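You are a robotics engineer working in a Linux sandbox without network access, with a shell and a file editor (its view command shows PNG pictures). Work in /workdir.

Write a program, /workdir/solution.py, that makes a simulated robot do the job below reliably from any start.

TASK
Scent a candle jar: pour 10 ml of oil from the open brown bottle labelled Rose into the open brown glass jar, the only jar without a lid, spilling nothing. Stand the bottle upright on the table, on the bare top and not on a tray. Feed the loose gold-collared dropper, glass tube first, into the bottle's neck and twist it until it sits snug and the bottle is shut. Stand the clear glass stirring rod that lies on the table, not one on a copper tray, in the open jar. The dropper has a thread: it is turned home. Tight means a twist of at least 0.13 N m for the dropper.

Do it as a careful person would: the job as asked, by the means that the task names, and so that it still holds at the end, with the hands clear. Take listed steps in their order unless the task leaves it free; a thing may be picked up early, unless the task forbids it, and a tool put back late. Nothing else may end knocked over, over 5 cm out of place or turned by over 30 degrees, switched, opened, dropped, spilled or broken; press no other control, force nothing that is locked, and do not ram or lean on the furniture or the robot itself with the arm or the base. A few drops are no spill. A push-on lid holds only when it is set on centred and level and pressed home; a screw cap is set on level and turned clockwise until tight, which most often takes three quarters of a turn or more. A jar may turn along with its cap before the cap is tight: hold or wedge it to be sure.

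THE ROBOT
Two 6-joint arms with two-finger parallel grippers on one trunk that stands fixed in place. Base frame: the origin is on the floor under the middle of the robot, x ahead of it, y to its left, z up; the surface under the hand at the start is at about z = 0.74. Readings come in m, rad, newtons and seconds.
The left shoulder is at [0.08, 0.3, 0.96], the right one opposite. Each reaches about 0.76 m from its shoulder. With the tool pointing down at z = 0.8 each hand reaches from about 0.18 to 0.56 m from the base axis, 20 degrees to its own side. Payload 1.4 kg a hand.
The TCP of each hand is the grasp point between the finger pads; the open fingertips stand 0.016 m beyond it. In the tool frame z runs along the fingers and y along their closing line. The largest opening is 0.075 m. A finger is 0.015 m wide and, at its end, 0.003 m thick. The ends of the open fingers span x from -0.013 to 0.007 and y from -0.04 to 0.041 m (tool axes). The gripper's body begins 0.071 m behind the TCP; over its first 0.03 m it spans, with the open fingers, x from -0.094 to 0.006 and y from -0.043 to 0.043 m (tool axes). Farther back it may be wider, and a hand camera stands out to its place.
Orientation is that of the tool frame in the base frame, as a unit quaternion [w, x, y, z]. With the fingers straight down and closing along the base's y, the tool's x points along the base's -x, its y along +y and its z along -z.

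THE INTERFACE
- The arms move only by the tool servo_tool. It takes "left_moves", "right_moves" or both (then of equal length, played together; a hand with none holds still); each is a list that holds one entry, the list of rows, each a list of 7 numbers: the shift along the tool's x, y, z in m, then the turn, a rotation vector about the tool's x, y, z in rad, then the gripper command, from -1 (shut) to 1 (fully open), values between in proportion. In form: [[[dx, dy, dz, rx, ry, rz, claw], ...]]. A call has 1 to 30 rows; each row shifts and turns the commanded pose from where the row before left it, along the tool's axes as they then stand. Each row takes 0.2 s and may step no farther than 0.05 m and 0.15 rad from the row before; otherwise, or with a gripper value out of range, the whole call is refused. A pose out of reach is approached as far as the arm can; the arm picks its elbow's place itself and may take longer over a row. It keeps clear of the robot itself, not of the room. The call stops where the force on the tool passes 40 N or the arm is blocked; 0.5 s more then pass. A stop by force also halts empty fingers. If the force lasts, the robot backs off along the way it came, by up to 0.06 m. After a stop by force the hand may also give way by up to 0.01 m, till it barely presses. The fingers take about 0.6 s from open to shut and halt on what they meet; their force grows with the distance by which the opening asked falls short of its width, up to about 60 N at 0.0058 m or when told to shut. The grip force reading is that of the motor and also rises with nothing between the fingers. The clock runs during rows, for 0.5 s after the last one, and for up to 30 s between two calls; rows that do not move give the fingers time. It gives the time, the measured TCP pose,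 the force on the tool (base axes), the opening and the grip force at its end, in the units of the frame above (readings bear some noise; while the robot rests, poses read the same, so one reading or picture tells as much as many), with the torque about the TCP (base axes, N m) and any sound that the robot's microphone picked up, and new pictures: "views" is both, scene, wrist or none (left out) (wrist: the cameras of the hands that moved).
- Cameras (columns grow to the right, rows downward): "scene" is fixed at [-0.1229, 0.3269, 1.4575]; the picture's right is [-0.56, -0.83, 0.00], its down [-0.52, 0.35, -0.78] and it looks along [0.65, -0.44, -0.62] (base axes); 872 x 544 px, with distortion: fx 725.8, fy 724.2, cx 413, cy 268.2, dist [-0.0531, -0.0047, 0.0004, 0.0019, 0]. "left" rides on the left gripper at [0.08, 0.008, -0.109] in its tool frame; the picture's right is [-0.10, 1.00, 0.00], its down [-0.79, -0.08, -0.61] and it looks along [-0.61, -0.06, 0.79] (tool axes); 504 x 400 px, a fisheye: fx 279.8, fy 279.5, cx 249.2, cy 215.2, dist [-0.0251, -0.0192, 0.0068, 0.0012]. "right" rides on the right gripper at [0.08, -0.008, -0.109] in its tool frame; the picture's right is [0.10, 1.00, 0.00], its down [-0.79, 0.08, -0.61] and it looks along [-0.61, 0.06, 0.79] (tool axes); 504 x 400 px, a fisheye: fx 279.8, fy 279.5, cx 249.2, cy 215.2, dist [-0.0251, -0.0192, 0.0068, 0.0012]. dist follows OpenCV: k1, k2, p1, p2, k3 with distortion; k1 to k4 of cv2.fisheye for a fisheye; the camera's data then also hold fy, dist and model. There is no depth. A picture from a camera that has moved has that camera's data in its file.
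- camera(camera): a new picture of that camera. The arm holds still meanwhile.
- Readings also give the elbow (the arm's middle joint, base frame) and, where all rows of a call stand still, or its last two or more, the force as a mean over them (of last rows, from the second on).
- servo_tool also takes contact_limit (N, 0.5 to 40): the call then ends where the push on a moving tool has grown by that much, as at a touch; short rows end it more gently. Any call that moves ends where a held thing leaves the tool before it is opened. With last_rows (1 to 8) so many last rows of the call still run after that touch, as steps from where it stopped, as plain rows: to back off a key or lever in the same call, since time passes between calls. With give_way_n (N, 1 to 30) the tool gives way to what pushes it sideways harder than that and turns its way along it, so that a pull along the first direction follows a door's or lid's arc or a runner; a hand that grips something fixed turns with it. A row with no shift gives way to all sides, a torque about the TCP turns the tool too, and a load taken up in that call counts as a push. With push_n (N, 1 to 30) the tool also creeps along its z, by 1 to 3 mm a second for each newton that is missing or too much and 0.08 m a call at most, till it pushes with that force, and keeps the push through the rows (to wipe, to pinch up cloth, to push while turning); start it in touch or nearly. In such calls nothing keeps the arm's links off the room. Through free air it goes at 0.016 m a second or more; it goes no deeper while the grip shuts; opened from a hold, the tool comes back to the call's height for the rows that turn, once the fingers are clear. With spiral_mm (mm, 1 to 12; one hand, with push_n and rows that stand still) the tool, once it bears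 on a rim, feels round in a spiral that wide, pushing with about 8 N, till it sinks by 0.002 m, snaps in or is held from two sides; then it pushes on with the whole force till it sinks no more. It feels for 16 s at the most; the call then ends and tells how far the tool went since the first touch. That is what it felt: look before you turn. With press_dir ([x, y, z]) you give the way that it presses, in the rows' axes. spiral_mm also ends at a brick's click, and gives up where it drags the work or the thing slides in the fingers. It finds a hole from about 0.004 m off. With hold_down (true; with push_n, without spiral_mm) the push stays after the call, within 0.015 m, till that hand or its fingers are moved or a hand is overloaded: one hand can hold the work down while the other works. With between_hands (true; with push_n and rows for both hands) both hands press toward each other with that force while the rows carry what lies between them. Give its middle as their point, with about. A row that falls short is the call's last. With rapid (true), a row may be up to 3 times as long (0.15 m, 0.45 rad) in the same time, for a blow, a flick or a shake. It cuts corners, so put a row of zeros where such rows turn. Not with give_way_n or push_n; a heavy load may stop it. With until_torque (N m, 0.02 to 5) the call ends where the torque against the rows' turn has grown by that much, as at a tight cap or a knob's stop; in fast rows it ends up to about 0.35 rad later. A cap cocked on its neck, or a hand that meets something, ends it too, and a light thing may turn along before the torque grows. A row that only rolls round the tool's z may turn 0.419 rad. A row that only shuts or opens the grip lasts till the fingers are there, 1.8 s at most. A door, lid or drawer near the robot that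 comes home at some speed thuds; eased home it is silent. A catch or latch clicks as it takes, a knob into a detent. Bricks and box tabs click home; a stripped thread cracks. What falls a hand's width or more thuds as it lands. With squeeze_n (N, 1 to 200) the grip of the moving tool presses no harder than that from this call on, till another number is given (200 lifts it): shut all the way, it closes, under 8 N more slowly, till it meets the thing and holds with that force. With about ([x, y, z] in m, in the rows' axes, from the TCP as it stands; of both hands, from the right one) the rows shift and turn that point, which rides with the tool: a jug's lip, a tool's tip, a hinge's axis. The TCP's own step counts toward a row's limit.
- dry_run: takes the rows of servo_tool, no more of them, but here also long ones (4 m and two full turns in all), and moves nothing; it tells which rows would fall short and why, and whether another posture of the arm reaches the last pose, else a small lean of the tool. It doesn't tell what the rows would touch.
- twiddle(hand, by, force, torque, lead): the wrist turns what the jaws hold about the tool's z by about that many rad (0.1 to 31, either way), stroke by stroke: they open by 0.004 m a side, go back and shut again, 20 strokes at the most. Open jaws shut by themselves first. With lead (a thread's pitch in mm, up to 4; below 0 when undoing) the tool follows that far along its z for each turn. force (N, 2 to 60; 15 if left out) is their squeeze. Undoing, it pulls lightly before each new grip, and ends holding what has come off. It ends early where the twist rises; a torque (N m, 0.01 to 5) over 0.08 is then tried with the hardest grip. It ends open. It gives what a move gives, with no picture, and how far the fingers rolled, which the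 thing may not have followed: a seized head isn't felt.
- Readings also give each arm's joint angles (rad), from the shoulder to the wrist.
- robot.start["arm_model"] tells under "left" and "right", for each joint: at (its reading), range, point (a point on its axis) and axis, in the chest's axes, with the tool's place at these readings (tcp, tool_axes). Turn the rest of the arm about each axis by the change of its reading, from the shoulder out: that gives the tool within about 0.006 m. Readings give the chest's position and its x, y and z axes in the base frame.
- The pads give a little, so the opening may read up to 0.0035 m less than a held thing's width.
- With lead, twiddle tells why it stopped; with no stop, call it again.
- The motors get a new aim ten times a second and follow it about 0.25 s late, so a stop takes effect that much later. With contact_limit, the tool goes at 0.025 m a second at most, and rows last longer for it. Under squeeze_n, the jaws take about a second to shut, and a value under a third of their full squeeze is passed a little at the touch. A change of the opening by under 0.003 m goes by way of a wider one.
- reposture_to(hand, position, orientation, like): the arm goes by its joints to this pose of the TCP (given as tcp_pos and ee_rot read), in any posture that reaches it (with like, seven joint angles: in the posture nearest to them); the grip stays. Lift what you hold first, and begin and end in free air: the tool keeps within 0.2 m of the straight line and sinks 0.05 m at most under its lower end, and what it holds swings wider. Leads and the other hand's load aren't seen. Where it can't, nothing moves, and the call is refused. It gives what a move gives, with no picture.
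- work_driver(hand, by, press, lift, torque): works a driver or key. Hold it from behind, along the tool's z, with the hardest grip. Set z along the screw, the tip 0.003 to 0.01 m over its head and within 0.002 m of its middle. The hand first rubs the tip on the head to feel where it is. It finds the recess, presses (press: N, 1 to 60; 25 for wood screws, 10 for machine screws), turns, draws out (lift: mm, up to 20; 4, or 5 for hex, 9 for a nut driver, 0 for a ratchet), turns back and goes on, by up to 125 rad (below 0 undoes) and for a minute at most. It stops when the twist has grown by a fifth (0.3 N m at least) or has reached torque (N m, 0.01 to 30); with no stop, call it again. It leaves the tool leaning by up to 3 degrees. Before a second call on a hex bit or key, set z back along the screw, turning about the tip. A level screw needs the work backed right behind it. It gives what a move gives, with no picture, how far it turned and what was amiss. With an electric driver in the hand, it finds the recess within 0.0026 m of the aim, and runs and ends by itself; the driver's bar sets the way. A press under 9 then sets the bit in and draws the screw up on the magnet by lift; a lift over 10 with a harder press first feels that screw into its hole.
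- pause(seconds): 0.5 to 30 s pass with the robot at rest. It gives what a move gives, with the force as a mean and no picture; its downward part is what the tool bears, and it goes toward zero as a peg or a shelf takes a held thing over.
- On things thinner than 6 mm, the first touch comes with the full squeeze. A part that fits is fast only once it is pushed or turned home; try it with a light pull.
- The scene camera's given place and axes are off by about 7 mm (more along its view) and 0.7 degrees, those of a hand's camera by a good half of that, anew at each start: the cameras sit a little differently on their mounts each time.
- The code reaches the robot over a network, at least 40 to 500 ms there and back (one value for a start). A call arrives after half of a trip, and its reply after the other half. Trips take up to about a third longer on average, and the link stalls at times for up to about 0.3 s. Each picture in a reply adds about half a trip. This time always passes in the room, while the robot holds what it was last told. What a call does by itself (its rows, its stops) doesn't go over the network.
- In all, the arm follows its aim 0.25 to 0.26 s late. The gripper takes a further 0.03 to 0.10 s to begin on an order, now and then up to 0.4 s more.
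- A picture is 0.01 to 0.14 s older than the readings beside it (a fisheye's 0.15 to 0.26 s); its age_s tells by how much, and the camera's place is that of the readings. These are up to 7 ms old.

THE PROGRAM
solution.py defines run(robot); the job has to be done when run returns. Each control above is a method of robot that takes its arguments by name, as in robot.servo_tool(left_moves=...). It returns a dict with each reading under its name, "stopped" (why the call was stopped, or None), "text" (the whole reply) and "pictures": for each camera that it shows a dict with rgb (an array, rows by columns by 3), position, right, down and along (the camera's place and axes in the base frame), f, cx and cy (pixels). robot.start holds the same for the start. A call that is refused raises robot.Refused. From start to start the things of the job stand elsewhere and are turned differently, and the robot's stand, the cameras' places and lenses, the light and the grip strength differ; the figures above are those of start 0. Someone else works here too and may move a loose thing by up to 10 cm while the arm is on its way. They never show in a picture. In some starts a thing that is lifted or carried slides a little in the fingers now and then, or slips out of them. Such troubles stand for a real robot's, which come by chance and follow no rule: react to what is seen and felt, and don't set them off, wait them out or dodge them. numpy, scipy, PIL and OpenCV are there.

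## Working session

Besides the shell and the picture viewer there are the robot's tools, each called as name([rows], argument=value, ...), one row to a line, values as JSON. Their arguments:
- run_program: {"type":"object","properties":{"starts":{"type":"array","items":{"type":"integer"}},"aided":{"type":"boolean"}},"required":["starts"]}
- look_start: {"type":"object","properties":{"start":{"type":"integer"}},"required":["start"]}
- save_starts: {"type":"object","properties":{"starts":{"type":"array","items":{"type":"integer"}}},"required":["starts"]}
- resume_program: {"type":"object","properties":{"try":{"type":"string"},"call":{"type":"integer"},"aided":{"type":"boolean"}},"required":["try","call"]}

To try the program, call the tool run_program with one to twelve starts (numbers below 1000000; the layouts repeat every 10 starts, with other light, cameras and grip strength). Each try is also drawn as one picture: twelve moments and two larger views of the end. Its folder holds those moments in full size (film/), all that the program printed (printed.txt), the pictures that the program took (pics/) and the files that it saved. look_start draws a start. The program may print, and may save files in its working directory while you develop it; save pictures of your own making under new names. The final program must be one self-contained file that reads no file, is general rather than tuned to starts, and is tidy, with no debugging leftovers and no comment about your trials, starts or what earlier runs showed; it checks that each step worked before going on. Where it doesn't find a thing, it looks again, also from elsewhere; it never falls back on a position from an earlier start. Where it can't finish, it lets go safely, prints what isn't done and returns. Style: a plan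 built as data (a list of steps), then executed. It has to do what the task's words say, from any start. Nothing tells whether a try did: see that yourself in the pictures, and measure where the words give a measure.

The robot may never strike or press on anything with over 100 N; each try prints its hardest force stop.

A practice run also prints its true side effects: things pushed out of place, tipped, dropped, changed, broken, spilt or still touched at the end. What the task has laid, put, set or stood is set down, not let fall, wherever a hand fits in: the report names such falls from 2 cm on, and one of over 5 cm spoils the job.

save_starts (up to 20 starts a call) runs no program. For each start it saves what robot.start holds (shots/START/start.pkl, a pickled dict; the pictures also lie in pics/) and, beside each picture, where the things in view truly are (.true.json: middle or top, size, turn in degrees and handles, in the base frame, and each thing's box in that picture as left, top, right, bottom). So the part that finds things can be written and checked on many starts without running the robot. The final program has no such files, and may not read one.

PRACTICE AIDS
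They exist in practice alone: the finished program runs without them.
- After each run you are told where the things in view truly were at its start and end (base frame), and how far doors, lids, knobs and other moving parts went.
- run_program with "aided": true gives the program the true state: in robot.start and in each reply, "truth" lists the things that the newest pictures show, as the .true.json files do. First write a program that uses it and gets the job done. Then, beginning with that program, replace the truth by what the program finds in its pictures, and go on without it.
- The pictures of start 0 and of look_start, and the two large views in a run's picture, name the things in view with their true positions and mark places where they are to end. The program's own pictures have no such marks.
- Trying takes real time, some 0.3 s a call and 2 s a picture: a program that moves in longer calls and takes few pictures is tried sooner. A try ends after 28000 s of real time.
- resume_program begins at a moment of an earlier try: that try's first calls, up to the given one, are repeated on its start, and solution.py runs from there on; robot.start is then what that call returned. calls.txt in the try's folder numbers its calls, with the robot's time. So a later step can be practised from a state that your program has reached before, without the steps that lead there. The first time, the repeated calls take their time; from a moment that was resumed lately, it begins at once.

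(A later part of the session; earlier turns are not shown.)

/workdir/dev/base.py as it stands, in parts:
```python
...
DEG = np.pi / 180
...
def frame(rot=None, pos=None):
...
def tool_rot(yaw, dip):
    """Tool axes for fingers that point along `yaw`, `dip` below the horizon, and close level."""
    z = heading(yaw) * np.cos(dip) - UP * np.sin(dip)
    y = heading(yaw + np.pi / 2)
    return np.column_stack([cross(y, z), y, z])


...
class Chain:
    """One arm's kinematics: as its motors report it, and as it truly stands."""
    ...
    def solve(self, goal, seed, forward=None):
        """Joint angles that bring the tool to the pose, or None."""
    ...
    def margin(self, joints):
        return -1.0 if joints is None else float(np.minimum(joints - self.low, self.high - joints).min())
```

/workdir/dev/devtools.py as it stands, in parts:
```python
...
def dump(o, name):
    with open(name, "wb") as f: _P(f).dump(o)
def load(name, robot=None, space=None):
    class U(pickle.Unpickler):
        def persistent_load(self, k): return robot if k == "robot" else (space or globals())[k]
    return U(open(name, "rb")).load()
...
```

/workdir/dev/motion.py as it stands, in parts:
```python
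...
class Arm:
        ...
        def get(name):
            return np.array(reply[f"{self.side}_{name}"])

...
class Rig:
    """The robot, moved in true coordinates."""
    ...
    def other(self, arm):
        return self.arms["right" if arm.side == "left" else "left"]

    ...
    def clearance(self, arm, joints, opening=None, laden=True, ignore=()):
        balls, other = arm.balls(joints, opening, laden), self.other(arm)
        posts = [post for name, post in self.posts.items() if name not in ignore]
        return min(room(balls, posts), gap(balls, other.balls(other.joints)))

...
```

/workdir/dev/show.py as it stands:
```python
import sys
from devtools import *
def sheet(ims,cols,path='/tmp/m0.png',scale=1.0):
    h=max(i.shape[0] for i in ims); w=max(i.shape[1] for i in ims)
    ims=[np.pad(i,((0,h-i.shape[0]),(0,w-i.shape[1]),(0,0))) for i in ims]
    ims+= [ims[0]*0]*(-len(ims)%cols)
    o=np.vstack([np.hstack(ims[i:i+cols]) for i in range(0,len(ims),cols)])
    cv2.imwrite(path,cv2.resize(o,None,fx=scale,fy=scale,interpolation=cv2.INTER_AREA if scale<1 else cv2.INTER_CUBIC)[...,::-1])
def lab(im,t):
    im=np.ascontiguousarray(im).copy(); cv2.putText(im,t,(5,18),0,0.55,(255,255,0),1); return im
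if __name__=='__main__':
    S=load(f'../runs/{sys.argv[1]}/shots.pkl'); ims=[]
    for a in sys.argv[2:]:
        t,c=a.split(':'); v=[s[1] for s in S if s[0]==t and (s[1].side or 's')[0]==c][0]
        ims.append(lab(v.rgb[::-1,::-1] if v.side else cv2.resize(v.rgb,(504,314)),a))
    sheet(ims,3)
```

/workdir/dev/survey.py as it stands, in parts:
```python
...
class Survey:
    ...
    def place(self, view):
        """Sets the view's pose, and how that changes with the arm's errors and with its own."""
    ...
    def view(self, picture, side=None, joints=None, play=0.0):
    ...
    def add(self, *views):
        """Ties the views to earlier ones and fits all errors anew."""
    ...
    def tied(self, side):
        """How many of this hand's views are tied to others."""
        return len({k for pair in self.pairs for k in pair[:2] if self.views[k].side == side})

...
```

run_program(starts=[0,1,2,3,5,6,8,14], aided=true)

```text
start 0: the program crashed; ended at 39 s after 14 calls; force stops 0; side effects: none; picture: runs/006_start0/film.png
truly, at the start (base frame, m): dropper bottle middle [0.465, 0.13, 0.787], turned -90.0 degrees; candle jar middle [0.548, 0.095, 0.785], turned -50.0 degrees; white table top [0.53, 0.0, 0.74], turned -90.0 degrees; glass stirring rod middle [0.32, -0.029, 0.744], turned -119.0 degrees; scent wheel chart middle [0.468, 0.358, 0.74], its own corners [[0.531, 0.421, 0.74], [0.405, 0.421, 0.74], [0.405, 0.295, 0.74], [0.531, 0.295, 0.74]], 100% lying open; scent wheel chart middle [0.475, -0.367, 0.74], its own corners [[0.413, -0.303, 0.74], [0.411, -0.429, 0.741], [0.537, -0.431, 0.74], [0.539, -0.305, 0.74]], 100% lying open; fragrance sheet middle [0.539, -0.231, 0.74], its own corners [[0.645, -0.287,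 0.74], [0.644, -0.173, 0.74], [0.432, -0.175, 0.74], [0.433, -0.289, 0.74]], 100% lying open; pen middle [0.545, -0.448, 0.744], turned -4.0 degrees; fragrance sheet middle [0.51, 0.489, 0.74], its own corners [[0.617, 0.434, 0.74], [0.615, 0.548, 0.74], [0.403, 0.545, 0.74], [0.405, 0.431, 0.741]], 100% lying open; pen middle [0.553, -0.484, 0.744], turned 1.0 degrees; dropper middle [0.354, 0.06, 0.751], turned -90.0 degrees; copper tray middle [0.533, 0.095, 0.747], turned -89.0 degrees; instruction card middle [0.54, -0.09, 0.74], turned -91.0 degrees; pen middle [0.561, -0.52, 0.744], turned 6.0 degrees; wooden wick holder middle [0.529, 0.051, 0.743], turned 1.0 degrees; round-headed scent strip middle [0.595, 0.078, 0.751], turned 43.0 degrees
truly, at the end (base frame, m): dropper bottle middle [0.465, 0.13, 0.787], turned -90.0 degrees; candle jar middle [0.548, 0.095, 0.785], turned -50.0 degrees; white table top [0.53, 0.0, 0.74], turned -90.0 degrees; glass stirring rod middle [0.32, -0.029, 0.744], turned -119.0 degrees; scent wheel chart middle [0.468, 0.358, 0.74], its own corners [[0.531, 0.421, 0.74], [0.405, 0.421, 0.74], [0.405, 0.295, 0.74], [0.531, 0.295, 0.74]], 100% lying open; scent wheel chart middle [0.475, -0.367, 0.74], its own corners [[0.413, -0.303, 0.74], [0.411, -0.429, 0.741], [0.537, -0.431, 0.74], [0.539, -0.305, 0.74]], 100% lying open; fragrance sheet middle [0.539, -0.231, 0.74], its own corners [[0.645, -0.287, 0.74], [0.644, -0.173, 0.74], [0.432, -0.175, 0.74], [0.433, -0.289, 0.74]], 100% lying open; pen middle [0.545, -0.448, 0.744], turned -4.0 degrees; fragrance sheet middle [0.51, 0.489, 0.74], its own corners [[0.617, 0.434, 0.74], [0.615, 0.548, 0.74], [0.403, 0.545, 0.74], [0.405, 0.431, 0.741]], 100% lying open; pen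 middle [0.553, -0.484, 0.744], turned 1.0 degrees; dropper middle [0.354, 0.06, 0.751], turned -90.0 degrees; copper tray middle [0.533, 0.095, 0.747], turned -89.0 degrees; instruction card middle [0.54, -0.09, 0.74], turned -91.0 degrees; pen middle [0.561, -0.52, 0.744], turned 6.0 degrees; wooden wick holder middle [0.529, 0.051, 0.743], turned 1.0 degrees; ink pad middle [0.679, -0.387, 0.745], turned -90.0 degrees
truly, parts that move: ink pad's lid turns from 0 (shut) to 180 (open) degrees: 180 at the start, 180 to 180 on the way, 180 at the end; power button slides from 0 (shut) to 1 (open) mm: -0 at the start, -0 to -0 on the way, -0 at the end
Traceback (most recent call last):
  File "solution.py", line 671, in run
    calibrate(rig)
    ~~~~~~~~~^^^^^
  File "solution.py", line 660, in calibrate
    rig.travel(a, frame(tool_rot(a.sign * yaw * DEG, dip * DEG), [x, a.sign * y, z]))
    ~~~~~~~~~~^^^^^^^^^^^^^^^^^^^^^^^^^^^^^^^^^^^^^^^^^^^^^^^^^^^^^^^^^^^^^^^^^^^^^^^
  File "solution.py", line 589, in travel
    raise Trouble(f"the {arm.side} hand finds no clear way")
<run_path>.Trouble: the right hand finds no clear way

start 1: the program crashed; ended at 43 s after 14 calls; force stops 0; side effects: none; picture: runs/006_start1/film.png
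truly, at the start (base frame, m): dropper bottle middle [0.466, 0.192, 0.787], turned -90.0 degrees; candle jar middle [0.548, 0.195, 0.785], turned -50.0 degrees; white table top [0.53, 0.1, 0.74], turned -90.0 degrees; glass stirring rod middle [0.379, -0.063, 0.744], turned -123.0 degrees; scent wheel chart middle [0.475, -0.267, 0.74], its own corners [[0.413, -0.203, 0.74], [0.411, -0.329, 0.741], [0.537, -0.331, 0.74], [0.539, -0.205, 0.74]], 100% lying open; dropper middle [0.354, 0.16, 0.751], turned -90.0 degrees; pen middle [0.545, -0.348, 0.744], turned -4.0 degrees; copper tray middle [0.533, 0.195, 0.747], turned -89.0 degrees; pen middle [0.553, -0.384, 0.744], turned 1.0 degrees; scent wheel chart middle [0.468, 0.458, 0.74], its own corners [[0.531, 0.521, 0.74], [0.405, 0.521, 0.74], [0.405, 0.395, 0.74], [0.531, 0.395, 0.74]], 100% lying open; unit button middle [0.447, 0.106, 0.758], slid to -0.0 (shut 0.0, open 0.001); power button middle [0.437, 0.101, 0.758], slid to -0.0 (shut 0.0, open 0.001); pen middle [0.561, -0.42, 0.744], turned 6.0 degrees; wooden wick holder middle [0.529, 0.151, 0.743], turned 1.0 degrees; hold button middle [0.447, 0.096, 0.758], slid to -0.0 (shut 0.0, open 0.001); probe thermometer middle [0.532, 0.104, 0.749], turned 2.0 degrees
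truly, at the end (base frame, m): dropper bottle middle [0.466, 0.192, 0.787], turned -90.0 degrees; candle jar middle [0.548, 0.195, 0.785], turned -50.0 degrees; white table top [0.53, 0.1, 0.74], turned -90.0 degrees; glass stirring rod middle [0.379, -0.063, 0.744], turned -123.0 degrees; scent wheel chart middle [0.475, -0.267, 0.74], its own corners [[0.413, -0.203, 0.74], [0.411, -0.329, 0.741], [0.537, -0.331, 0.74], [0.539, -0.205, 0.74]], 100% lying open; dropper middle [0.354, 0.16, 0.751], turned -90.0 degrees; pen middle [0.545, -0.348, 0.744], turned -4.0 degrees; pen middle [0.553, -0.384, 0.744], turned 1.0 degrees; copper tray middle [0.533, 0.195, 0.747], turned -89.0 degrees; scent wheel chart middle [0.468, 0.458, 0.74], its own corners [[0.531, 0.521, 0.74], [0.405, 0.521, 0.74], [0.405, 0.395, 0.74], [0.531, 0.395, 0.74]], 100% lying open; unit button middle [0.447, 0.106, 0.758], slid to -0.0 (shut 0.0, open 0.001); power button middle [0.437, 0.101, 0.758], slid to -0.0 (shut 0.0, open 0.001); pen middle [0.561, -0.42, 0.744], turned 6.0 degrees; wooden wick holder middle [0.529, 0.151, 0.743], turned 1.0 degrees; hold button middle [0.447, 0.096, 0.758], slid to -0.0 (shut 0.0, open 0.001); probe thermometer middle [0.532, 0.104, 0.749], turned 2.0 degrees
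truly, parts that move: unit button slides from 0 (shut) to 1 (open) mm: -0 at the start, -0 to -0 on the way, -0 at the end; power button slides from 0 (shut) to 1 (open) mm: -0 at the start, -0 to -0 on the way, -0 at the end; hold button slides from 0 (shut) to 1 (open) mm: -0 at the start, -0 to -0 on the way, -0 at the end
Traceback (most recent call last):
  File "solution.py", line 671, in run
    calibrate(rig)
    ~~~~~~~~~^^^^^
  File "solution.py", line 660, in calibrate
    rig.travel(a, frame(tool_rot(a.sign * yaw * DEG, dip * DEG), [x, a.sign * y, z]))
    ~~~~~~~~~~^^^^^^^^^^^^^^^^^^^^^^^^^^^^^^^^^^^^^^^^^^^^^^^^^^^^^^^^^^^^^^^^^^^^^^^
  File "solution.py", line 589, in travel
    raise Trouble(f"the {arm.side} hand finds no clear way")
<run_path>.Trouble: the right hand finds no clear way

start 2: the program crashed; ended at 37 s after 14 calls; force stops 0; side effects: none; picture: runs/006_start2/film.png
truly, at the start (base frame, m): dropper bottle middle [0.515, 0.23, 0.787], turned -90.0 degrees; candle jar middle [0.598, 0.195, 0.785], turned -50.0 degrees; white table top [0.58, 0.1, 0.74], turned -90.0 degrees; glass stirring rod middle [0.372, -0.031, 0.744], turned -111.0 degrees; dropper middle [0.404, 0.16, 0.751], turned -90.0 degrees; scent wheel chart middle [0.525, -0.267, 0.74], its own corners [[0.463, -0.203, 0.74], [0.461, -0.329, 0.741], [0.587, -0.331, 0.74], [0.589, -0.205, 0.74]], 100% lying open; pen middle [0.595, -0.348, 0.744], turned -4.0 degrees; scent wheel chart middle [0.518, 0.458, 0.74], its own corners [[0.581, 0.521, 0.74], [0.455, 0.521, 0.74], [0.455, 0.395, 0.74], [0.581, 0.395, 0.74]], 100% lying open; unit button middle [0.497, 0.106, 0.758], slid to -0.0 (shut 0.0, open 0.001); power button middle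 [0.487, 0.101, 0.758], slid to -0.0 (shut 0.0, open 0.001); copper tray middle [0.583, 0.195, 0.747], turned -89.0 degrees; pen middle [0.603, -0.384, 0.744], turned 1.0 degrees; hold button middle [0.497, 0.096, 0.758], slid to -0.0 (shut 0.0, open 0.001); probe thermometer middle [0.582, 0.104, 0.749], turned 2.0 degrees; wooden wick holder middle [0.579, 0.151, 0.743], turned 1.0 degrees; pen middle [0.611, -0.42, 0.744], turned 6.0 degrees
truly, at the end (base frame, m): dropper bottle middle [0.515, 0.23, 0.787], turned -90.0 degrees; candle jar middle [0.598, 0.195, 0.785], turned -50.0 degrees; white table top [0.58, 0.1, 0.74], turned -90.0 degrees; glass stirring rod middle [0.372, -0.031, 0.744], turned -111.0 degrees; dropper middle [0.404, 0.16, 0.751], turned -90.0 degrees; scent wheel chart middle [0.525, -0.267, 0.74], its own corners [[0.463, -0.203, 0.74], [0.461, -0.329, 0.741], [0.587, -0.331, 0.74], [0.589, -0.205, 0.74]], 100% lying open; pen middle [0.595, -0.348, 0.744], turned -4.0 degrees; scent wheel chart middle [0.518, 0.458, 0.74], its own corners [[0.581, 0.521, 0.74], [0.455, 0.521, 0.74], [0.455, 0.395, 0.74], [0.581, 0.395, 0.74]], 100% lying open; unit button middle [0.497, 0.106, 0.758], slid to -0.0 (shut 0.0, open 0.001); power button middle [0.487, 0.101, 0.758], slid to -0.0 (shut 0.0, open 0.001); copper tray middle [0.583, 0.195, 0.747], turned -89.0 degrees; pen middle [0.603, -0.384, 0.744], turned 1.0 degrees; hold button middle [0.497, 0.096, 0.758], slid to -0.0 (shut 0.0, open 0.001); probe thermometer middle [0.582, 0.104, 0.749], turned 2.0 degrees; wooden wick holder middle [0.579, 0.151, 0.743], turned 1.0 degrees; fragrance sheet middle [0.589, -0.131, 0.74], its own corners [[0.695, -0.187, 0.74], [0.694, -0.073, 0.74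], [0.482, -0.075, 0.74], [0.483, -0.189, 0.74]], 100% lying open
truly, parts that move: unit button slides from 0 (shut) to 1 (open) mm: -0 at the start, -0 to -0 on the way, -0 at the end; power button slides from 0 (shut) to 1 (open) mm: -0 at the start, -0 to -0 on the way, -0 at the end; hold button slides from 0 (shut) to 1 (open) mm: -0 at the start, -0 to -0 on the way, -0 at the end
Traceback (most recent call last):
  File "solution.py", line 671, in run
    calibrate(rig)
    ~~~~~~~~~^^^^^
  File "solution.py", line 660, in calibrate
    rig.travel(a, frame(tool_rot(a.sign * yaw * DEG, dip * DEG), [x, a.sign * y, z]))
    ~~~~~~~~~~^^^^^^^^^^^^^^^^^^^^^^^^^^^^^^^^^^^^^^^^^^^^^^^^^^^^^^^^^^^^^^^^^^^^^^^
  File "solution.py", line 589, in travel
    raise Trouble(f"the {arm.side} hand finds no clear way")
<run_path>.Trouble: the right hand finds no clear way

start 3: the program crashed; ended at 39 s after 14 calls; force stops 0; side effects: none; picture: runs/006_start3/film.png
truly, at the start (base frame, m): dropper bottle middle [0.518, 0.032, 0.787], turned -64.0 degrees; candle jar middle [0.598, 0.045, 0.785], turned -50.0 degrees; white table top [0.58, -0.05, 0.74], turned -90.0 degrees; glass stirring rod middle [0.402, -0.117, 0.744], turned 79.0 degrees; scent wheel chart middle [0.518, 0.308, 0.74], its own corners [[0.581, 0.371, 0.74], [0.455, 0.371, 0.74], [0.455, 0.245, 0.74], [0.581, 0.245, 0.74]], 100% lying open; scent wheel chart middle [0.525, -0.417, 0.74], its own corners [[0.463, -0.353, 0.74], [0.461, -0.479, 0.741], [0.587, -0.481, 0.74], [0.589, -0.355, 0.74]], 100% lying open; fragrance sheet middle [0.589, -0.281, 0.74], its own corners [[0.695, -0.337, 0.74], [0.694, -0.223, 0.74], [0.482, -0.225, 0.74], [0.483, -0.339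, 0.74]], 100% lying open; fragrance sheet middle [0.56, 0.439, 0.74], its own corners [[0.667, 0.384, 0.74], [0.665, 0.498, 0.74], [0.453, 0.495, 0.74], [0.455, 0.381, 0.741]], 100% lying open; instruction card middle [0.59, -0.14, 0.74], turned -91.0 degrees; hold button middle [0.497, -0.054, 0.758], slid to -0.0 (shut 0.0, open 0.001); power button middle [0.487, -0.049, 0.758], slid to -0.0 (shut 0.0, open 0.001); unit button middle [0.497, -0.044, 0.758], slid to -0.0 (shut 0.0, open 0.001); pen middle [0.595, -0.498, 0.744], turned -4.0 degrees; probe thermometer middle [0.582, -0.046, 0.749], turned 2.0 degrees; dropper middle [0.404, 0.01, 0.751], turned -90.0 degrees; pen middle [0.603, -0.534, 0.744], turned 1.0 degrees
truly, at the end (base frame, m): dropper bottle middle [0.518, 0.032, 0.787], turned -64.0 degrees; candle jar middle [0.598, 0.045, 0.785], turned -50.0 degrees; white table top [0.58, -0.05, 0.74], turned -90.0 degrees; glass stirring rod middle [0.402, -0.117, 0.744], turned 79.0 degrees; scent wheel chart middle [0.518, 0.308, 0.74], its own corners [[0.581, 0.371, 0.74], [0.455, 0.371, 0.74], [0.455, 0.245, 0.74], [0.581, 0.245, 0.74]], 100% lying open; scent wheel chart middle [0.525, -0.417, 0.74], its own corners [[0.463, -0.353, 0.74], [0.461, -0.479, 0.741], [0.587, -0.481, 0.74], [0.589, -0.355, 0.74]], 100% lying open; fragrance sheet middle [0.589, -0.281, 0.74], its own corners [[0.695, -0.337, 0.74], [0.694, -0.223, 0.74], [0.482, -0.225, 0.74], [0.483, -0.339, 0.74]], 100% lying open; fragrance sheet middle [0.56, 0.439, 0.74], its own corners [[0.667, 0.384, 0.74], [0.665, 0.498, 0.74], [0.453, 0.495, 0.74], [0.455, 0.381, 0.741]], 100% lying open; instruction card middle [0.59, -0.14, 0.74], turned -91.0 degrees; hold button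 middle [0.497, -0.054, 0.758], slid to -0.0 (shut 0.0, open 0.001); power button middle [0.487, -0.049, 0.758], slid to -0.0 (shut 0.0, open 0.001); unit button middle [0.497, -0.044, 0.758], slid to -0.0 (shut 0.0, open 0.001); pen middle [0.595, -0.498, 0.744], turned -4.0 degrees; probe thermometer middle [0.582, -0.046, 0.749], turned 2.0 degrees; dropper middle [0.404, 0.01, 0.751], turned -90.0 degrees; pen middle [0.603, -0.534, 0.744], turned 1.0 degrees
truly, parts that move: hold button slides from 0 (shut) to 1 (open) mm: -0 at the start, -0 to -0 on the way, -0 at the end; power button slides from 0 (shut) to 1 (open) mm: -0 at the start, -0 to -0 on the way, -0 at the end; unit button slides from 0 (shut) to 1 (open) mm: -0 at the start, -0 to -0 on the way, -0 at the end
Traceback (most recent call last):
  File "solution.py", line 671, in run
    calibrate(rig)
    ~~~~~~~~~^^^^^
  File "solution.py", line 660, in calibrate
    rig.travel(a, frame(tool_rot(a.sign * yaw * DEG, dip * DEG), [x, a.sign * y, z]))
    ~~~~~~~~~~^^^^^^^^^^^^^^^^^^^^^^^^^^^^^^^^^^^^^^^^^^^^^^^^^^^^^^^^^^^^^^^^^^^^^^^
  File "solution.py", line 589, in travel
    raise Trouble(f"the {arm.side} hand finds no clear way")
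<run_path>.Trouble: the right hand finds no clear way

start 5: the program crashed; ended at 24 s after 7 calls; force stops 0; side effects: none; picture: runs/006_start5/film.png
truly, at the start (base frame, m): dropper bottle middle [0.467, 0.117, 0.787], turned 78.0 degrees; candle jar middle [0.548, 0.095, 0.785], turned -50.0 degrees; white table top [0.53, 0.0, 0.74], turned -90.0 degrees; glass stirring rod middle [0.307, -0.096, 0.744], turned 90.0 degrees; scent wheel chart middle [0.468, 0.358, 0.74], its own corners [[0.531, 0.421, 0.74], [0.405, 0.421, 0.74], [0.405, 0.295, 0.74], [0.531, 0.295, 0.74]], 100% lying open; scent wheel chart middle [0.475, -0.367, 0.74], its own corners [[0.413, -0.303, 0.74], [0.411, -0.429, 0.741], [0.537, -0.431, 0.74], [0.539, -0.305, 0.74]], 100% lying open; fragrance sheet middle [0.539, -0.231, 0.74], its own corners [[0.645, -0.287, 0.74], [0.644, -0.173, 0.74], [0.432, -0.175, 0.74], [0.433, -0.289, 0.74]], 100% lying open; pen middle [0.545, -0.448, 0.744], turned -4.0 degrees; fragrance sheet middle [0.51, 0.489, 0.74], its own corners [[0.617, 0.434, 0.74], [0.615, 0.548, 0.74], [0.403, 0.545, 0.74], [0.405, 0.431, 0.741]], 100% lying open; pen middle [0.553, -0.484, 0.744], turned 1.0 degrees; dropper middle [0.354, 0.06, 0.751], turned -90.0 degrees; copper tray middle [0.533, 0.095, 0.747], turned -89.0 degrees; instruction card middle [0.54, -0.09, 0.74], turned -91.0 degrees; pen middle [0.561, -0.52, 0.744], turned 6.0 degrees; wooden wick holder middle [0.529, 0.051, 0.743], turned 1.0 degrees; ink pad middle [0.679, -0.387, 0.745], turned -90.0 degrees
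truly, at the end (base frame, m): dropper bottle middle [0.467, 0.117, 0.787], turned 78.0 degrees; candle jar middle [0.548, 0.095, 0.785], turned -50.0 degrees; white table top [0.53, 0.0, 0.74], turned -90.0 degrees; glass stirring rod middle [0.307, -0.096, 0.744], turned 90.0 degrees; scent wheel chart middle [0.475, -0.367, 0.74], its own corners [[0.413, -0.303, 0.74], [0.411, -0.429, 0.741], [0.537, -0.431, 0.74], [0.539, -0.305, 0.74]], 100% lying open; copper tray middle [0.533, 0.095, 0.747], turned -89.0 degrees; fragrance sheet middle [0.539, -0.231, 0.74], its own corners [[0.645, -0.287, 0.74], [0.644, -0.173, 0.74], [0.432, -0.175, 0.74], [0.433, -0.289, 0.74]], 100% lying open; wooden wick holder middle [0.529, 0.051, 0.743], turned 1.0 degrees; round-headed scent strip middle [0.595, 0.078, 0.751], turned 43.0 degrees; round-headed scent strip middle [0.595, 0.079, 0.75], turned 46.0 degrees; round-headed scent strip middle [0.596, 0.075, 0.75], turned 41.0 degrees; unit button middle [0.447, 0.006, 0.758], slid to -0.0 (shut 0.0, open 0.001); power button middle [0.437, 0.001, 0.758], slid to -0.0 (shut 0.0, open 0.001); hold button middle [0.447, -0.004, 0.758], slid to -0.0 (shut 0.0, open 0.001); probe thermometer middle [0.532, 0.004, 0.749], turned 2.0 degrees; pen middle [0.545, -0.448, 0.744], turned -4.0 degrees
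truly, parts that move: ink pad's lid turns from 0 (shut) to 180 (open) degrees: 180 at the start, 180 to 180 on the way, 180 at the end; hold button slides from 0 (shut) to 1 (open) mm: -0 at the start, -0 to -0 on the way, -0 at the end; unit button slides from 0 (shut) to 1 (open) mm: -0 at the start, -0 to -0 on the way, -0 at the end; power button slides from 0 (shut) to 1 (open) mm: -0 at the start, -0 to -0 on the way, -0 at the end
Traceback (most recent call last):
  File "solution.py", line 671, in run
    calibrate(rig)
    ~~~~~~~~~^^^^^
  File "solution.py", line 660, in calibrate
    rig.travel(a, frame(tool_rot(a.sign * yaw * DEG, dip * DEG), [x, a.sign * y, z]))
    ~~~~~~~~~~^^^^^^^^^^^^^^^^^^^^^^^^^^^^^^^^^^^^^^^^^^^^^^^^^^^^^^^^^^^^^^^^^^^^^^^
  File "solution.py", line 589, in travel
    raise Trouble(f"the {arm.side} hand finds no clear way")
<run_path>.Trouble: the left hand finds no clear way

start 6: the program crashed; ended at 38 s after 14 calls; force stops 0; side effects: none; picture: runs/006_start6/film.png
truly, at the start (base frame, m): dropper bottle middle [0.465, 0.13, 0.787], turned -90.0 degrees; candle jar middle [0.548, 0.095, 0.785], turned -50.0 degrees; white table top [0.53, 0.0, 0.74], turned -90.0 degrees; glass stirring rod middle [0.271, -0.198, 0.744], turned 156.0 degrees; scent wheel chart middle [0.468, 0.358, 0.74], its own corners [[0.531, 0.421, 0.74], [0.405, 0.421, 0.74], [0.405, 0.295, 0.74], [0.531, 0.295, 0.74]], 100% lying open; scent wheel chart middle [0.475, -0.367, 0.74], its own corners [[0.413, -0.303, 0.74], [0.411, -0.429, 0.741], [0.537, -0.431, 0.74], [0.539, -0.305, 0.74]], 100% lying open; fragrance sheet middle [0.539, -0.231, 0.74], its own corners [[0.645, -0.287, 0.74], [0.644, -0.173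, 0.74], [0.432, -0.175, 0.74], [0.433, -0.289, 0.74]], 100% lying open; pen middle [0.545, -0.448, 0.744], turned -4.0 degrees; fragrance sheet middle [0.51, 0.489, 0.74], its own corners [[0.617, 0.434, 0.74], [0.615, 0.548, 0.74], [0.403, 0.545, 0.74], [0.405, 0.431, 0.741]], 100% lying open; pen middle [0.553, -0.484, 0.744], turned 1.0 degrees; dropper middle [0.354, 0.06, 0.751], turned -90.0 degrees; copper tray middle [0.533, 0.095, 0.747], turned -89.0 degrees; instruction card middle [0.54, -0.09, 0.74], turned -91.0 degrees; pen middle [0.561, -0.52, 0.744], turned 6.0 degrees; wooden wick holder middle [0.529, 0.051, 0.743], turned 1.0 degrees; unit button middle [0.447, 0.006, 0.758], slid to -0.0 (shut 0.0, open 0.001)
truly, at the end (base frame, m): dropper bottle middle [0.465, 0.13, 0.787], turned -90.0 degrees; candle jar middle [0.548, 0.095, 0.785], turned -50.0 degrees; white table top [0.53, 0.0, 0.74], turned -90.0 degrees; glass stirring rod middle [0.271, -0.198, 0.744], turned 156.0 degrees; scent wheel chart middle [0.468, 0.358, 0.74], its own corners [[0.531, 0.421, 0.74], [0.405, 0.421, 0.74], [0.405, 0.295, 0.74], [0.531, 0.295, 0.74]], 100% lying open; scent wheel chart middle [0.475, -0.367, 0.74], its own corners [[0.413, -0.303, 0.74], [0.411, -0.429, 0.741], [0.537, -0.431, 0.74], [0.539, -0.305, 0.74]], 100% lying open; fragrance sheet middle [0.539, -0.231, 0.74], its own corners [[0.645, -0.287, 0.74], [0.644, -0.173, 0.74], [0.432, -0.175, 0.74], [0.433, -0.289, 0.74]], 100% lying open; pen middle [0.545, -0.448, 0.744], turned -4.0 degrees; fragrance sheet middle [0.51, 0.489, 0.74], its own corners [[0.617, 0.434, 0.74], [0.615, 0.548, 0.74], [0.403, 0.545, 0.74], [0.405, 0.431, 0.741]], 100% lying open; pen middle [0.553, -0.484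, 0.744], turned 1.0 degrees; dropper middle [0.354, 0.06, 0.751], turned -90.0 degrees; copper tray middle [0.533, 0.095, 0.747], turned -89.0 degrees; instruction card middle [0.54, -0.09, 0.74], turned -91.0 degrees; pen middle [0.561, -0.52, 0.744], turned 6.0 degrees; wooden wick holder middle [0.529, 0.051, 0.743], turned 1.0 degrees; unit button middle [0.447, 0.006, 0.758], slid to -0.0 (shut 0.0, open 0.001)
truly, parts that move: unit button slides from 0 (shut) to 1 (open) mm: -0 at the start, -0 to -0 on the way, -0 at the end; ink pad's lid turns from 0 (shut) to 180 (open) degrees: 180 at the start, 180 to 180 on the way, 180 at the end; hold button slides from 0 (shut) to 1 (open) mm: -0 at the start, -0 to -0 on the way, -0 at the end; power button slides from 0 (shut) to 1 (open) mm: -0 at the start, -0 to -0 on the way, -0 at the end
Traceback (most recent call last):
  File "solution.py", line 671, in run
    calibrate(rig)
    ~~~~~~~~~^^^^^
  File "solution.py", line 660, in calibrate
    rig.travel(a, frame(tool_rot(a.sign * yaw * DEG, dip * DEG), [x, a.sign * y, z]))
    ~~~~~~~~~~^^^^^^^^^^^^^^^^^^^^^^^^^^^^^^^^^^^^^^^^^^^^^^^^^^^^^^^^^^^^^^^^^^^^^^^
  File "solution.py", line 589, in travel
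    raise Trouble(f"the {arm.side} hand finds no clear way")
<run_path>.Trouble: the right hand finds no clear way

start 8: the program crashed; ended at 44 s after 14 calls; force stops 0; side effects: none; picture: runs/006_start8/film.png
truly, at the start (base frame, m): dropper bottle middle [0.47, 0.07, 0.787], turned -20.0 degrees; candle jar middle [0.548, 0.045, 0.785], turned -50.0 degrees; white table top [0.53, -0.05, 0.74], turned -90.0 degrees; glass stirring rod middle [0.321, -0.087, 0.744], turned -99.0 degrees; scent wheel chart middle [0.468, 0.308, 0.74], its own corners [[0.531, 0.371, 0.74], [0.405, 0.371, 0.74], [0.405, 0.245, 0.74], [0.531, 0.245, 0.74]], 100% lying open; scent wheel chart middle [0.475, -0.417, 0.74], its own corners [[0.413, -0.353, 0.74], [0.411, -0.479, 0.741], [0.537, -0.481, 0.74], [0.539, -0.355, 0.74]], 100% lying open; fragrance sheet middle [0.539, -0.281, 0.74], its own corners [[0.645, -0.337, 0.74], [0.644, -0.223, 0.74], [0.432, -0.225, 0.74], [0.433, -0.339, 0.74]], 100% lying open; fragrance sheet middle [0.51, 0.439, 0.74], its own corners [[0.617, 0.384, 0.74], [0.615, 0.498, 0.74], [0.403, 0.495, 0.74], [0.405, 0.381, 0.741]], 100% lying open; instruction card middle [0.54, -0.14, 0.74], turned -91.0 degrees; pen middle [0.545, -0.498, 0.744], turned -4.0 degrees; power button middle [0.437, -0.049, 0.758], slid to -0.0 (shut 0.0, open 0.001); unit button middle [0.447, -0.044, 0.758], slid to -0.0 (shut 0.0, open 0.001); probe thermometer middle [0.532, -0.046, 0.749], turned 2.0 degrees; pen middle [0.553, -0.534, 0.744], turned 1.0 degrees; copper tray middle [0.533, 0.045, 0.747], turned -89.0 degrees; dropper middle [0.354, 0.01, 0.751], turned -90.0 degrees
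truly, at the end (base frame, m): dropper bottle middle [0.47, 0.07, 0.787], turned -20.0 degrees; candle jar middle [0.548, 0.045, 0.785], turned -50.0 degrees; white table top [0.53, -0.05, 0.74], turned -90.0 degrees; glass stirring rod middle [0.321, -0.087, 0.744], turned -99.0 degrees; scent wheel chart middle [0.468, 0.308, 0.74], its own corners [[0.531, 0.371, 0.74], [0.405, 0.371, 0.74], [0.405, 0.245, 0.74], [0.531, 0.245, 0.74]], 100% lying open; fragrance sheet middle [0.539, -0.281, 0.74], its own corners [[0.645, -0.337, 0.74], [0.644, -0.223, 0.74], [0.432, -0.225, 0.74], [0.433, -0.339, 0.74]], 100% lying open; scent wheel chart middle [0.475, -0.417, 0.74], its own corners [[0.413, -0.353, 0.74], [0.411, -0.479, 0.741], [0.537, -0.481, 0.74], [0.539, -0.355, 0.74]], 100% lying open; fragrance sheet middle [0.51, 0.439, 0.74], its own corners [[0.617, 0.384, 0.74], [0.615, 0.498, 0.74], [0.403, 0.495, 0.74], [0.405, 0.381, 0.741]], 100% lying open; instruction card middle [0.54, -0.14, 0.74], turned -91.0 degrees; pen middle [0.545, -0.498, 0.744], turned -4.0 degrees; power button middle [0.437, -0.049, 0.758], slid to -0.0 (shut 0.0, open 0.001); unit button middle [0.447, -0.044, 0.758], slid to -0.0 (shut 0.0, open 0.001); probe thermometer middle [0.532, -0.046, 0.749], turned 2.0 degrees; pen middle [0.553, -0.534, 0.744], turned 1.0 degrees; copper tray middle [0.533, 0.045, 0.747], turned -89.0 degrees; dropper middle [0.354, 0.01, 0.751], turned -90.0 degrees
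truly, parts that move: power button slides from 0 (shut) to 1 (open) mm: -0 at the start, -0 to -0 on the way, -0 at the end; unit button slides from 0 (shut) to 1 (open) mm: -0 at the start, -0 to -0 on the way, -0 at the end; hold button slides from 0 (shut) to 1 (open) mm: -0 at the start, -0 to -0 on the way, -0 at the end
Traceback (most recent call last):
  File "solution.py", line 671, in run
    calibrate(rig)
    ~~~~~~~~~^^^^^
  File "solution.py", line 660, in calibrate
    rig.travel(a, frame(tool_rot(a.sign * yaw * DEG, dip * DEG), [x, a.sign * y, z]))
    ~~~~~~~~~~^^^^^^^^^^^^^^^^^^^^^^^^^^^^^^^^^^^^^^^^^^^^^^^^^^^^^^^^^^^^^^^^^^^^^^^
  File "solution.py", line 589, in travel
    raise Trouble(f"the {arm.side} hand finds no clear way")
<run_path>.Trouble: the right hand finds no clear way

start 14: the program crashed; ended at 25 s after 7 calls; force stops 0; side effects: none; picture: runs/006_start14/film.png
truly, at the start (base frame, m): dropper bottle middle [0.465, 0.13, 0.787], turned -90.0 degrees; candle jar middle [0.548, 0.095, 0.785], turned -50.0 degrees; white table top [0.53, 0.0, 0.74], turned -90.0 degrees; glass stirring rod middle [0.374, -0.172, 0.744], turned -115.0 degrees; scent wheel chart middle [0.468, 0.358, 0.74], its own corners [[0.531, 0.421, 0.74], [0.405, 0.421, 0.74], [0.405, 0.295, 0.74], [0.531, 0.295, 0.74]], 100% lying open; scent wheel chart middle [0.475, -0.367, 0.74], its own corners [[0.413, -0.303, 0.74], [0.411, -0.429, 0.741], [0.537, -0.431, 0.74], [0.539, -0.305, 0.74]], 100% lying open; fragrance sheet middle [0.539, -0.231, 0.74], its own corners [[0.645, -0.287, 0.74], [0.644, -0.173, 0.74], [0.432, -0.175, 0.74], [0.433, -0.289, 0.74]], 100% lying open; pen middle [0.545, -0.448, 0.744], turned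 -4.0 degrees; fragrance sheet middle [0.51, 0.489, 0.74], its own corners [[0.617, 0.434, 0.74], [0.615, 0.548, 0.74], [0.403, 0.545, 0.74], [0.405, 0.431, 0.741]], 100% lying open; pen middle [0.553, -0.484, 0.744], turned 1.0 degrees; dropper middle [0.354, 0.06, 0.751], turned -90.0 degrees; copper tray middle [0.533, 0.095, 0.747], turned -89.0 degrees; instruction card middle [0.54, -0.09, 0.74], turned -91.0 degrees; pen middle [0.561, -0.52, 0.744], turned 6.0 degrees; wooden wick holder middle [0.529, 0.051, 0.743], turned 1.0 degrees; ink pad middle [0.679, -0.387, 0.745], turned -90.0 degrees
truly, at the end (base frame, m): dropper bottle middle [0.465, 0.13, 0.787], turned -90.0 degrees; candle jar middle [0.548, 0.095, 0.785], turned -50.0 degrees; white table top [0.53, 0.0, 0.74], turned -90.0 degrees; glass stirring rod middle [0.374, -0.172, 0.744], turned -115.0 degrees; scent wheel chart middle [0.475, -0.367, 0.74], its own corners [[0.413, -0.303, 0.74], [0.411, -0.429, 0.741], [0.537, -0.431, 0.74], [0.539, -0.305, 0.74]], 100% lying open; copper tray middle [0.533, 0.095, 0.747], turned -89.0 degrees; fragrance sheet middle [0.539, -0.231, 0.74], its own corners [[0.645, -0.287, 0.74], [0.644, -0.173, 0.74], [0.432, -0.175, 0.74], [0.433, -0.289, 0.74]], 100% lying open; wooden wick holder middle [0.529, 0.051, 0.743], turned 1.0 degrees; round-headed scent strip middle [0.595, 0.078, 0.751], turned 43.0 degrees; round-headed scent strip middle [0.595, 0.079, 0.75], turned 46.0 degrees; round-headed scent strip middle [0.596, 0.075, 0.75], turned 41.0 degrees; unit button middle [0.447, 0.006, 0.758], slid to -0.0 (shut 0.0, open 0.001); probe thermometer middle [0.532, 0.004, 0.749], turned 2.0 degrees; power button middle [0.437, 0.001, 0.758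], slid to -0.0 (shut 0.0, open 0.001); hold button middle [0.447, -0.004, 0.758], slid to -0.0 (shut 0.0, open 0.001); pen middle [0.545, -0.448, 0.744], turned -4.0 degrees
truly, parts that move: ink pad's lid turns from 0 (shut) to 180 (open) degrees: 180 at the start, 180 to 180 on the way, 180 at the end; unit button slides from 0 (shut) to 1 (open) mm: -0 at the start, -0 to -0 on the way, -0 at the end; power button slides from 0 (shut) to 1 (open) mm: -0 at the start, -0 to -0 on the way, -0 at the end; hold button slides from 0 (shut) to 1 (open) mm: -0 at the start, -0 to -0 on the way, -0 at the end
Traceback (most recent call last):
  File "solution.py", line 671, in run
    calibrate(rig)
    ~~~~~~~~~^^^^^
  File "solution.py", line 660, in calibrate
    rig.travel(a, frame(tool_rot(a.sign * yaw * DEG, dip * DEG), [x, a.sign * y, z]))
    ~~~~~~~~~~^^^^^^^^^^^^^^^^^^^^^^^^^^^^^^^^^^^^^^^^^^^^^^^^^^^^^^^^^^^^^^^^^^^^^^^
  File "solution.py", line 589, in travel
    raise Trouble(f"the {arm.side} hand finds no clear way")
<run_path>.Trouble: the left hand finds no clear way
```

```bash
cd /workdir/dev; du -sh ../runs/006_start0; cat > a9.py <<'EOF'
from show import *
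import glob
np.set_printoptions(precision=1)
ims=[]
for f in sorted(glob.glob('../runs/006*/cal.ck')):
    n,rig=load(f); S=rig.survey
    t={}
    for p in S.pairs:
        k=''.join(sorted((S.views[i].side or 's')[0] for i in p[:2])); t[k]=t.get(k,0)+1
    print(f,t,S.tied('left'),S.tied('right'),'prior',np.array([np.sum(((c.errors-c.USUAL)/c.SPREAD)**2) for c in S.chains.values()]),S.views[0].own[:3]/DEG,S.views[0].own[3:]*1000)
    if len(ims)<8: ims+=[v.rgb[::-1,::-1] for v in S.views[13:]]
sheet(ims,4,scale=0.75)
EOF
python3 a9.py
```

```text
11M	../runs/006_start0Traceback (most recent call last):
  File "/workdir/dev/a9.py", line 12, in <module>
    sheet(ims,4,scale=0.75)
    ~~~~~^^^^^^^^^^^^^^^^^^
  File "/workdir/dev/show.py", line 4, in sheet
    h=max(i.shape[0] for i in ims); w=max(i.shape[1] for i in ims)
ValueError: max() iterable argument is empty
```

View /tmp/m0.png

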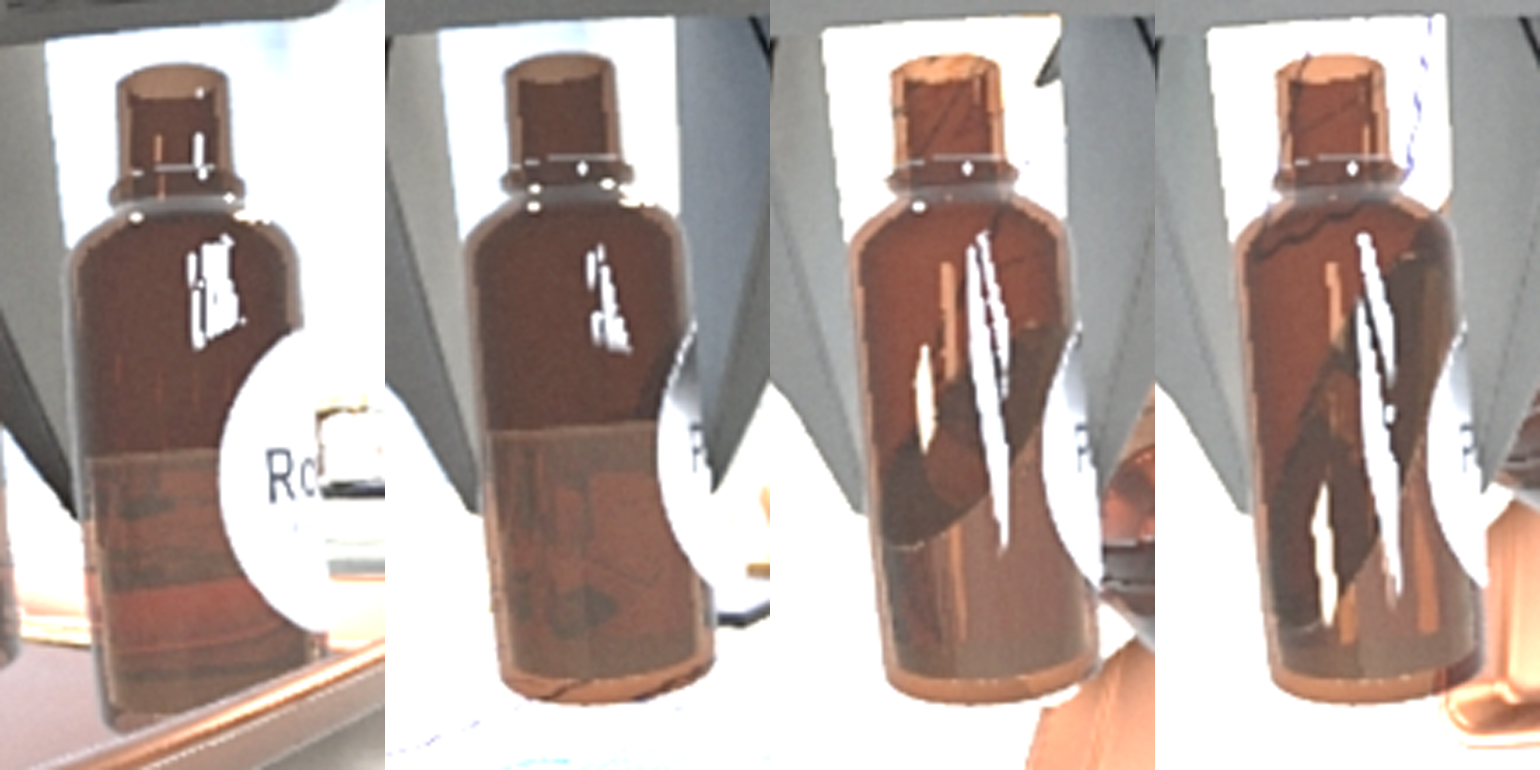

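```bash
cd /workdir/dev; cat > offline.py <<'EOF'
from show import *
from calib import *
import glob,json,os,types
def pics(run):
    for f in sorted(glob.glob(f'/workdir/runs/{run}/pics/*.json')):
        p=json.load(open(f)); p['rgb']=cv2.imread(f[:-4]+'png')[...,::-1].copy(); k,c=os.path.basename(f)[:-5].split('_'); yield int(k),c,p
def truth(n):
    return {x['name']:x for c in ['scene','left','right'] for x in json.load(open(f'/workdir/shots/{n%10}/pics/000_{c}.true.json'))['things']}
if __name__=='__main__':
  for run in sys.argv[1:]:
    n=int(run.split('start')[1]); st=pickle.load(open(f'/workdir/shots/{n}/start.pkl','rb'))
    rig=Rig(types.SimpleNamespace(start=st)); S=rig.survey
    for k,c,p in sorted(pics(run),key=lambda t:(t[0],t[1]!='scene')):
        v=rig.view(p,c)
        if v.side:
            a=rig.arms[c]; v.play=np.clip(a.joints-v.joints,-Chain.BACKLASH,Chain.BACKLASH); a.aim=a.joints=v.joints; S.place(v)
        S.add(v)
    t={}
    for p in S.pairs:
        k=''.join(sorted((S.views[i].side or 's')[0] for i in p[:2])); t[k]=t.get(k,0)+1
    np.set_printoptions(precision=2)
    print(run,t,S.tied('left'),S.tied('right'),'prior',np.array([np.sum(((c.errors-c.USUAL)/c.SPREAD)**2) for c in S.chains.values()]),end=' ')
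    for a in rig.arms.values():
        o=rig.other(a); o.joints=o.chain.rest
        q=a.chain.solve(frame(tool_rot(a.sign*-60*DEG,44*DEG),[0.54,-0.13*a.sign,0.92]),a.chain.rest)
        print(a.side,'margin %.2f'%a.chain.margin(q),'clear %.3f'%(rig.clearance(a,q) if q is not None else 9),end=' ')
    print()
    dump(S.views,f'/tmp/{run}.views')
EOF
export OMP_NUM_THREADS=1; python3 offline.py 006_start{0,1,2,3} & python3 offline.py 006_start{5,6,8,14}; wait
cat > a9.py <<'EOF'
from show import *
ims=[]
for n in [0,2,6]:
    V=load(f'/tmp/006_start{n}.views'); ims+=[v.rgb[::-1,::-1] for v in V[14:18]]
sheet(ims,4,scale=0.75)
EOF
python3 a9.py
```

```text
006_start5 {'ls': 5, 'rs': 7, 'll': 10, 'rr': 15} 6 7 prior [ 7.12 22.3 ] left margin -1.00 clear 9.000 right margin 0.40 clear 0.088 
006_start6 {'ls': 7, 'll': 11, 'rr': 15, 'rs': 2, 'lr': 4} 8 7 prior [12.37 10.19] left margin 0.41 clear 0.089 right margin -1.00 clear 9.000 
006_start8 {'rs': 7, 'll': 16, 'rr': 15, 'ls': 2, 'lr': 2} 9 7 prior [14.96  5.68] left margin -1.00 clear 9.000 right margin -1.00 clear 9.000 
006_start14 {'ls': 5, 'rs': 5, 'll': 7, 'rr': 15} 5 7 prior [14.52 12.35] left margin -1.00 clear 9.000 right margin -1.00 clear 9.000 
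006_start0 {'rs': 7, 'll': 11, 'ls': 2, 'rr': 15, 'lr': 2} 7 7 prior [6.01 5.54] left margin 0.34 clear 0.088 right margin 0.27 clear 0.091 
006_start1 {'ls': 7, 'rs': 7, 'll': 7, 'rr': 14, 'lr': 9} 9 7 prior [6.73 7.08] left margin -1.00 clear 9.000 right margin -1.00 clear 9.000 
006_start2 {'ls': 7, 'rs': 7, 'll': 6, 'rr': 14, 'lr': 5} 7 7 prior [10.78 16.51] left margin 0.49 clear 0.082 right margin -1.00 clear 9.000 
006_start3 {'ll': 15, 'rr': 12, 'rs': 6, 'ls': 1, 'lr': 2} 8 7 prior [ 8.81 15.75] left margin 0.47 clear 0.082 right margin -1.00 clear 9.000 
```

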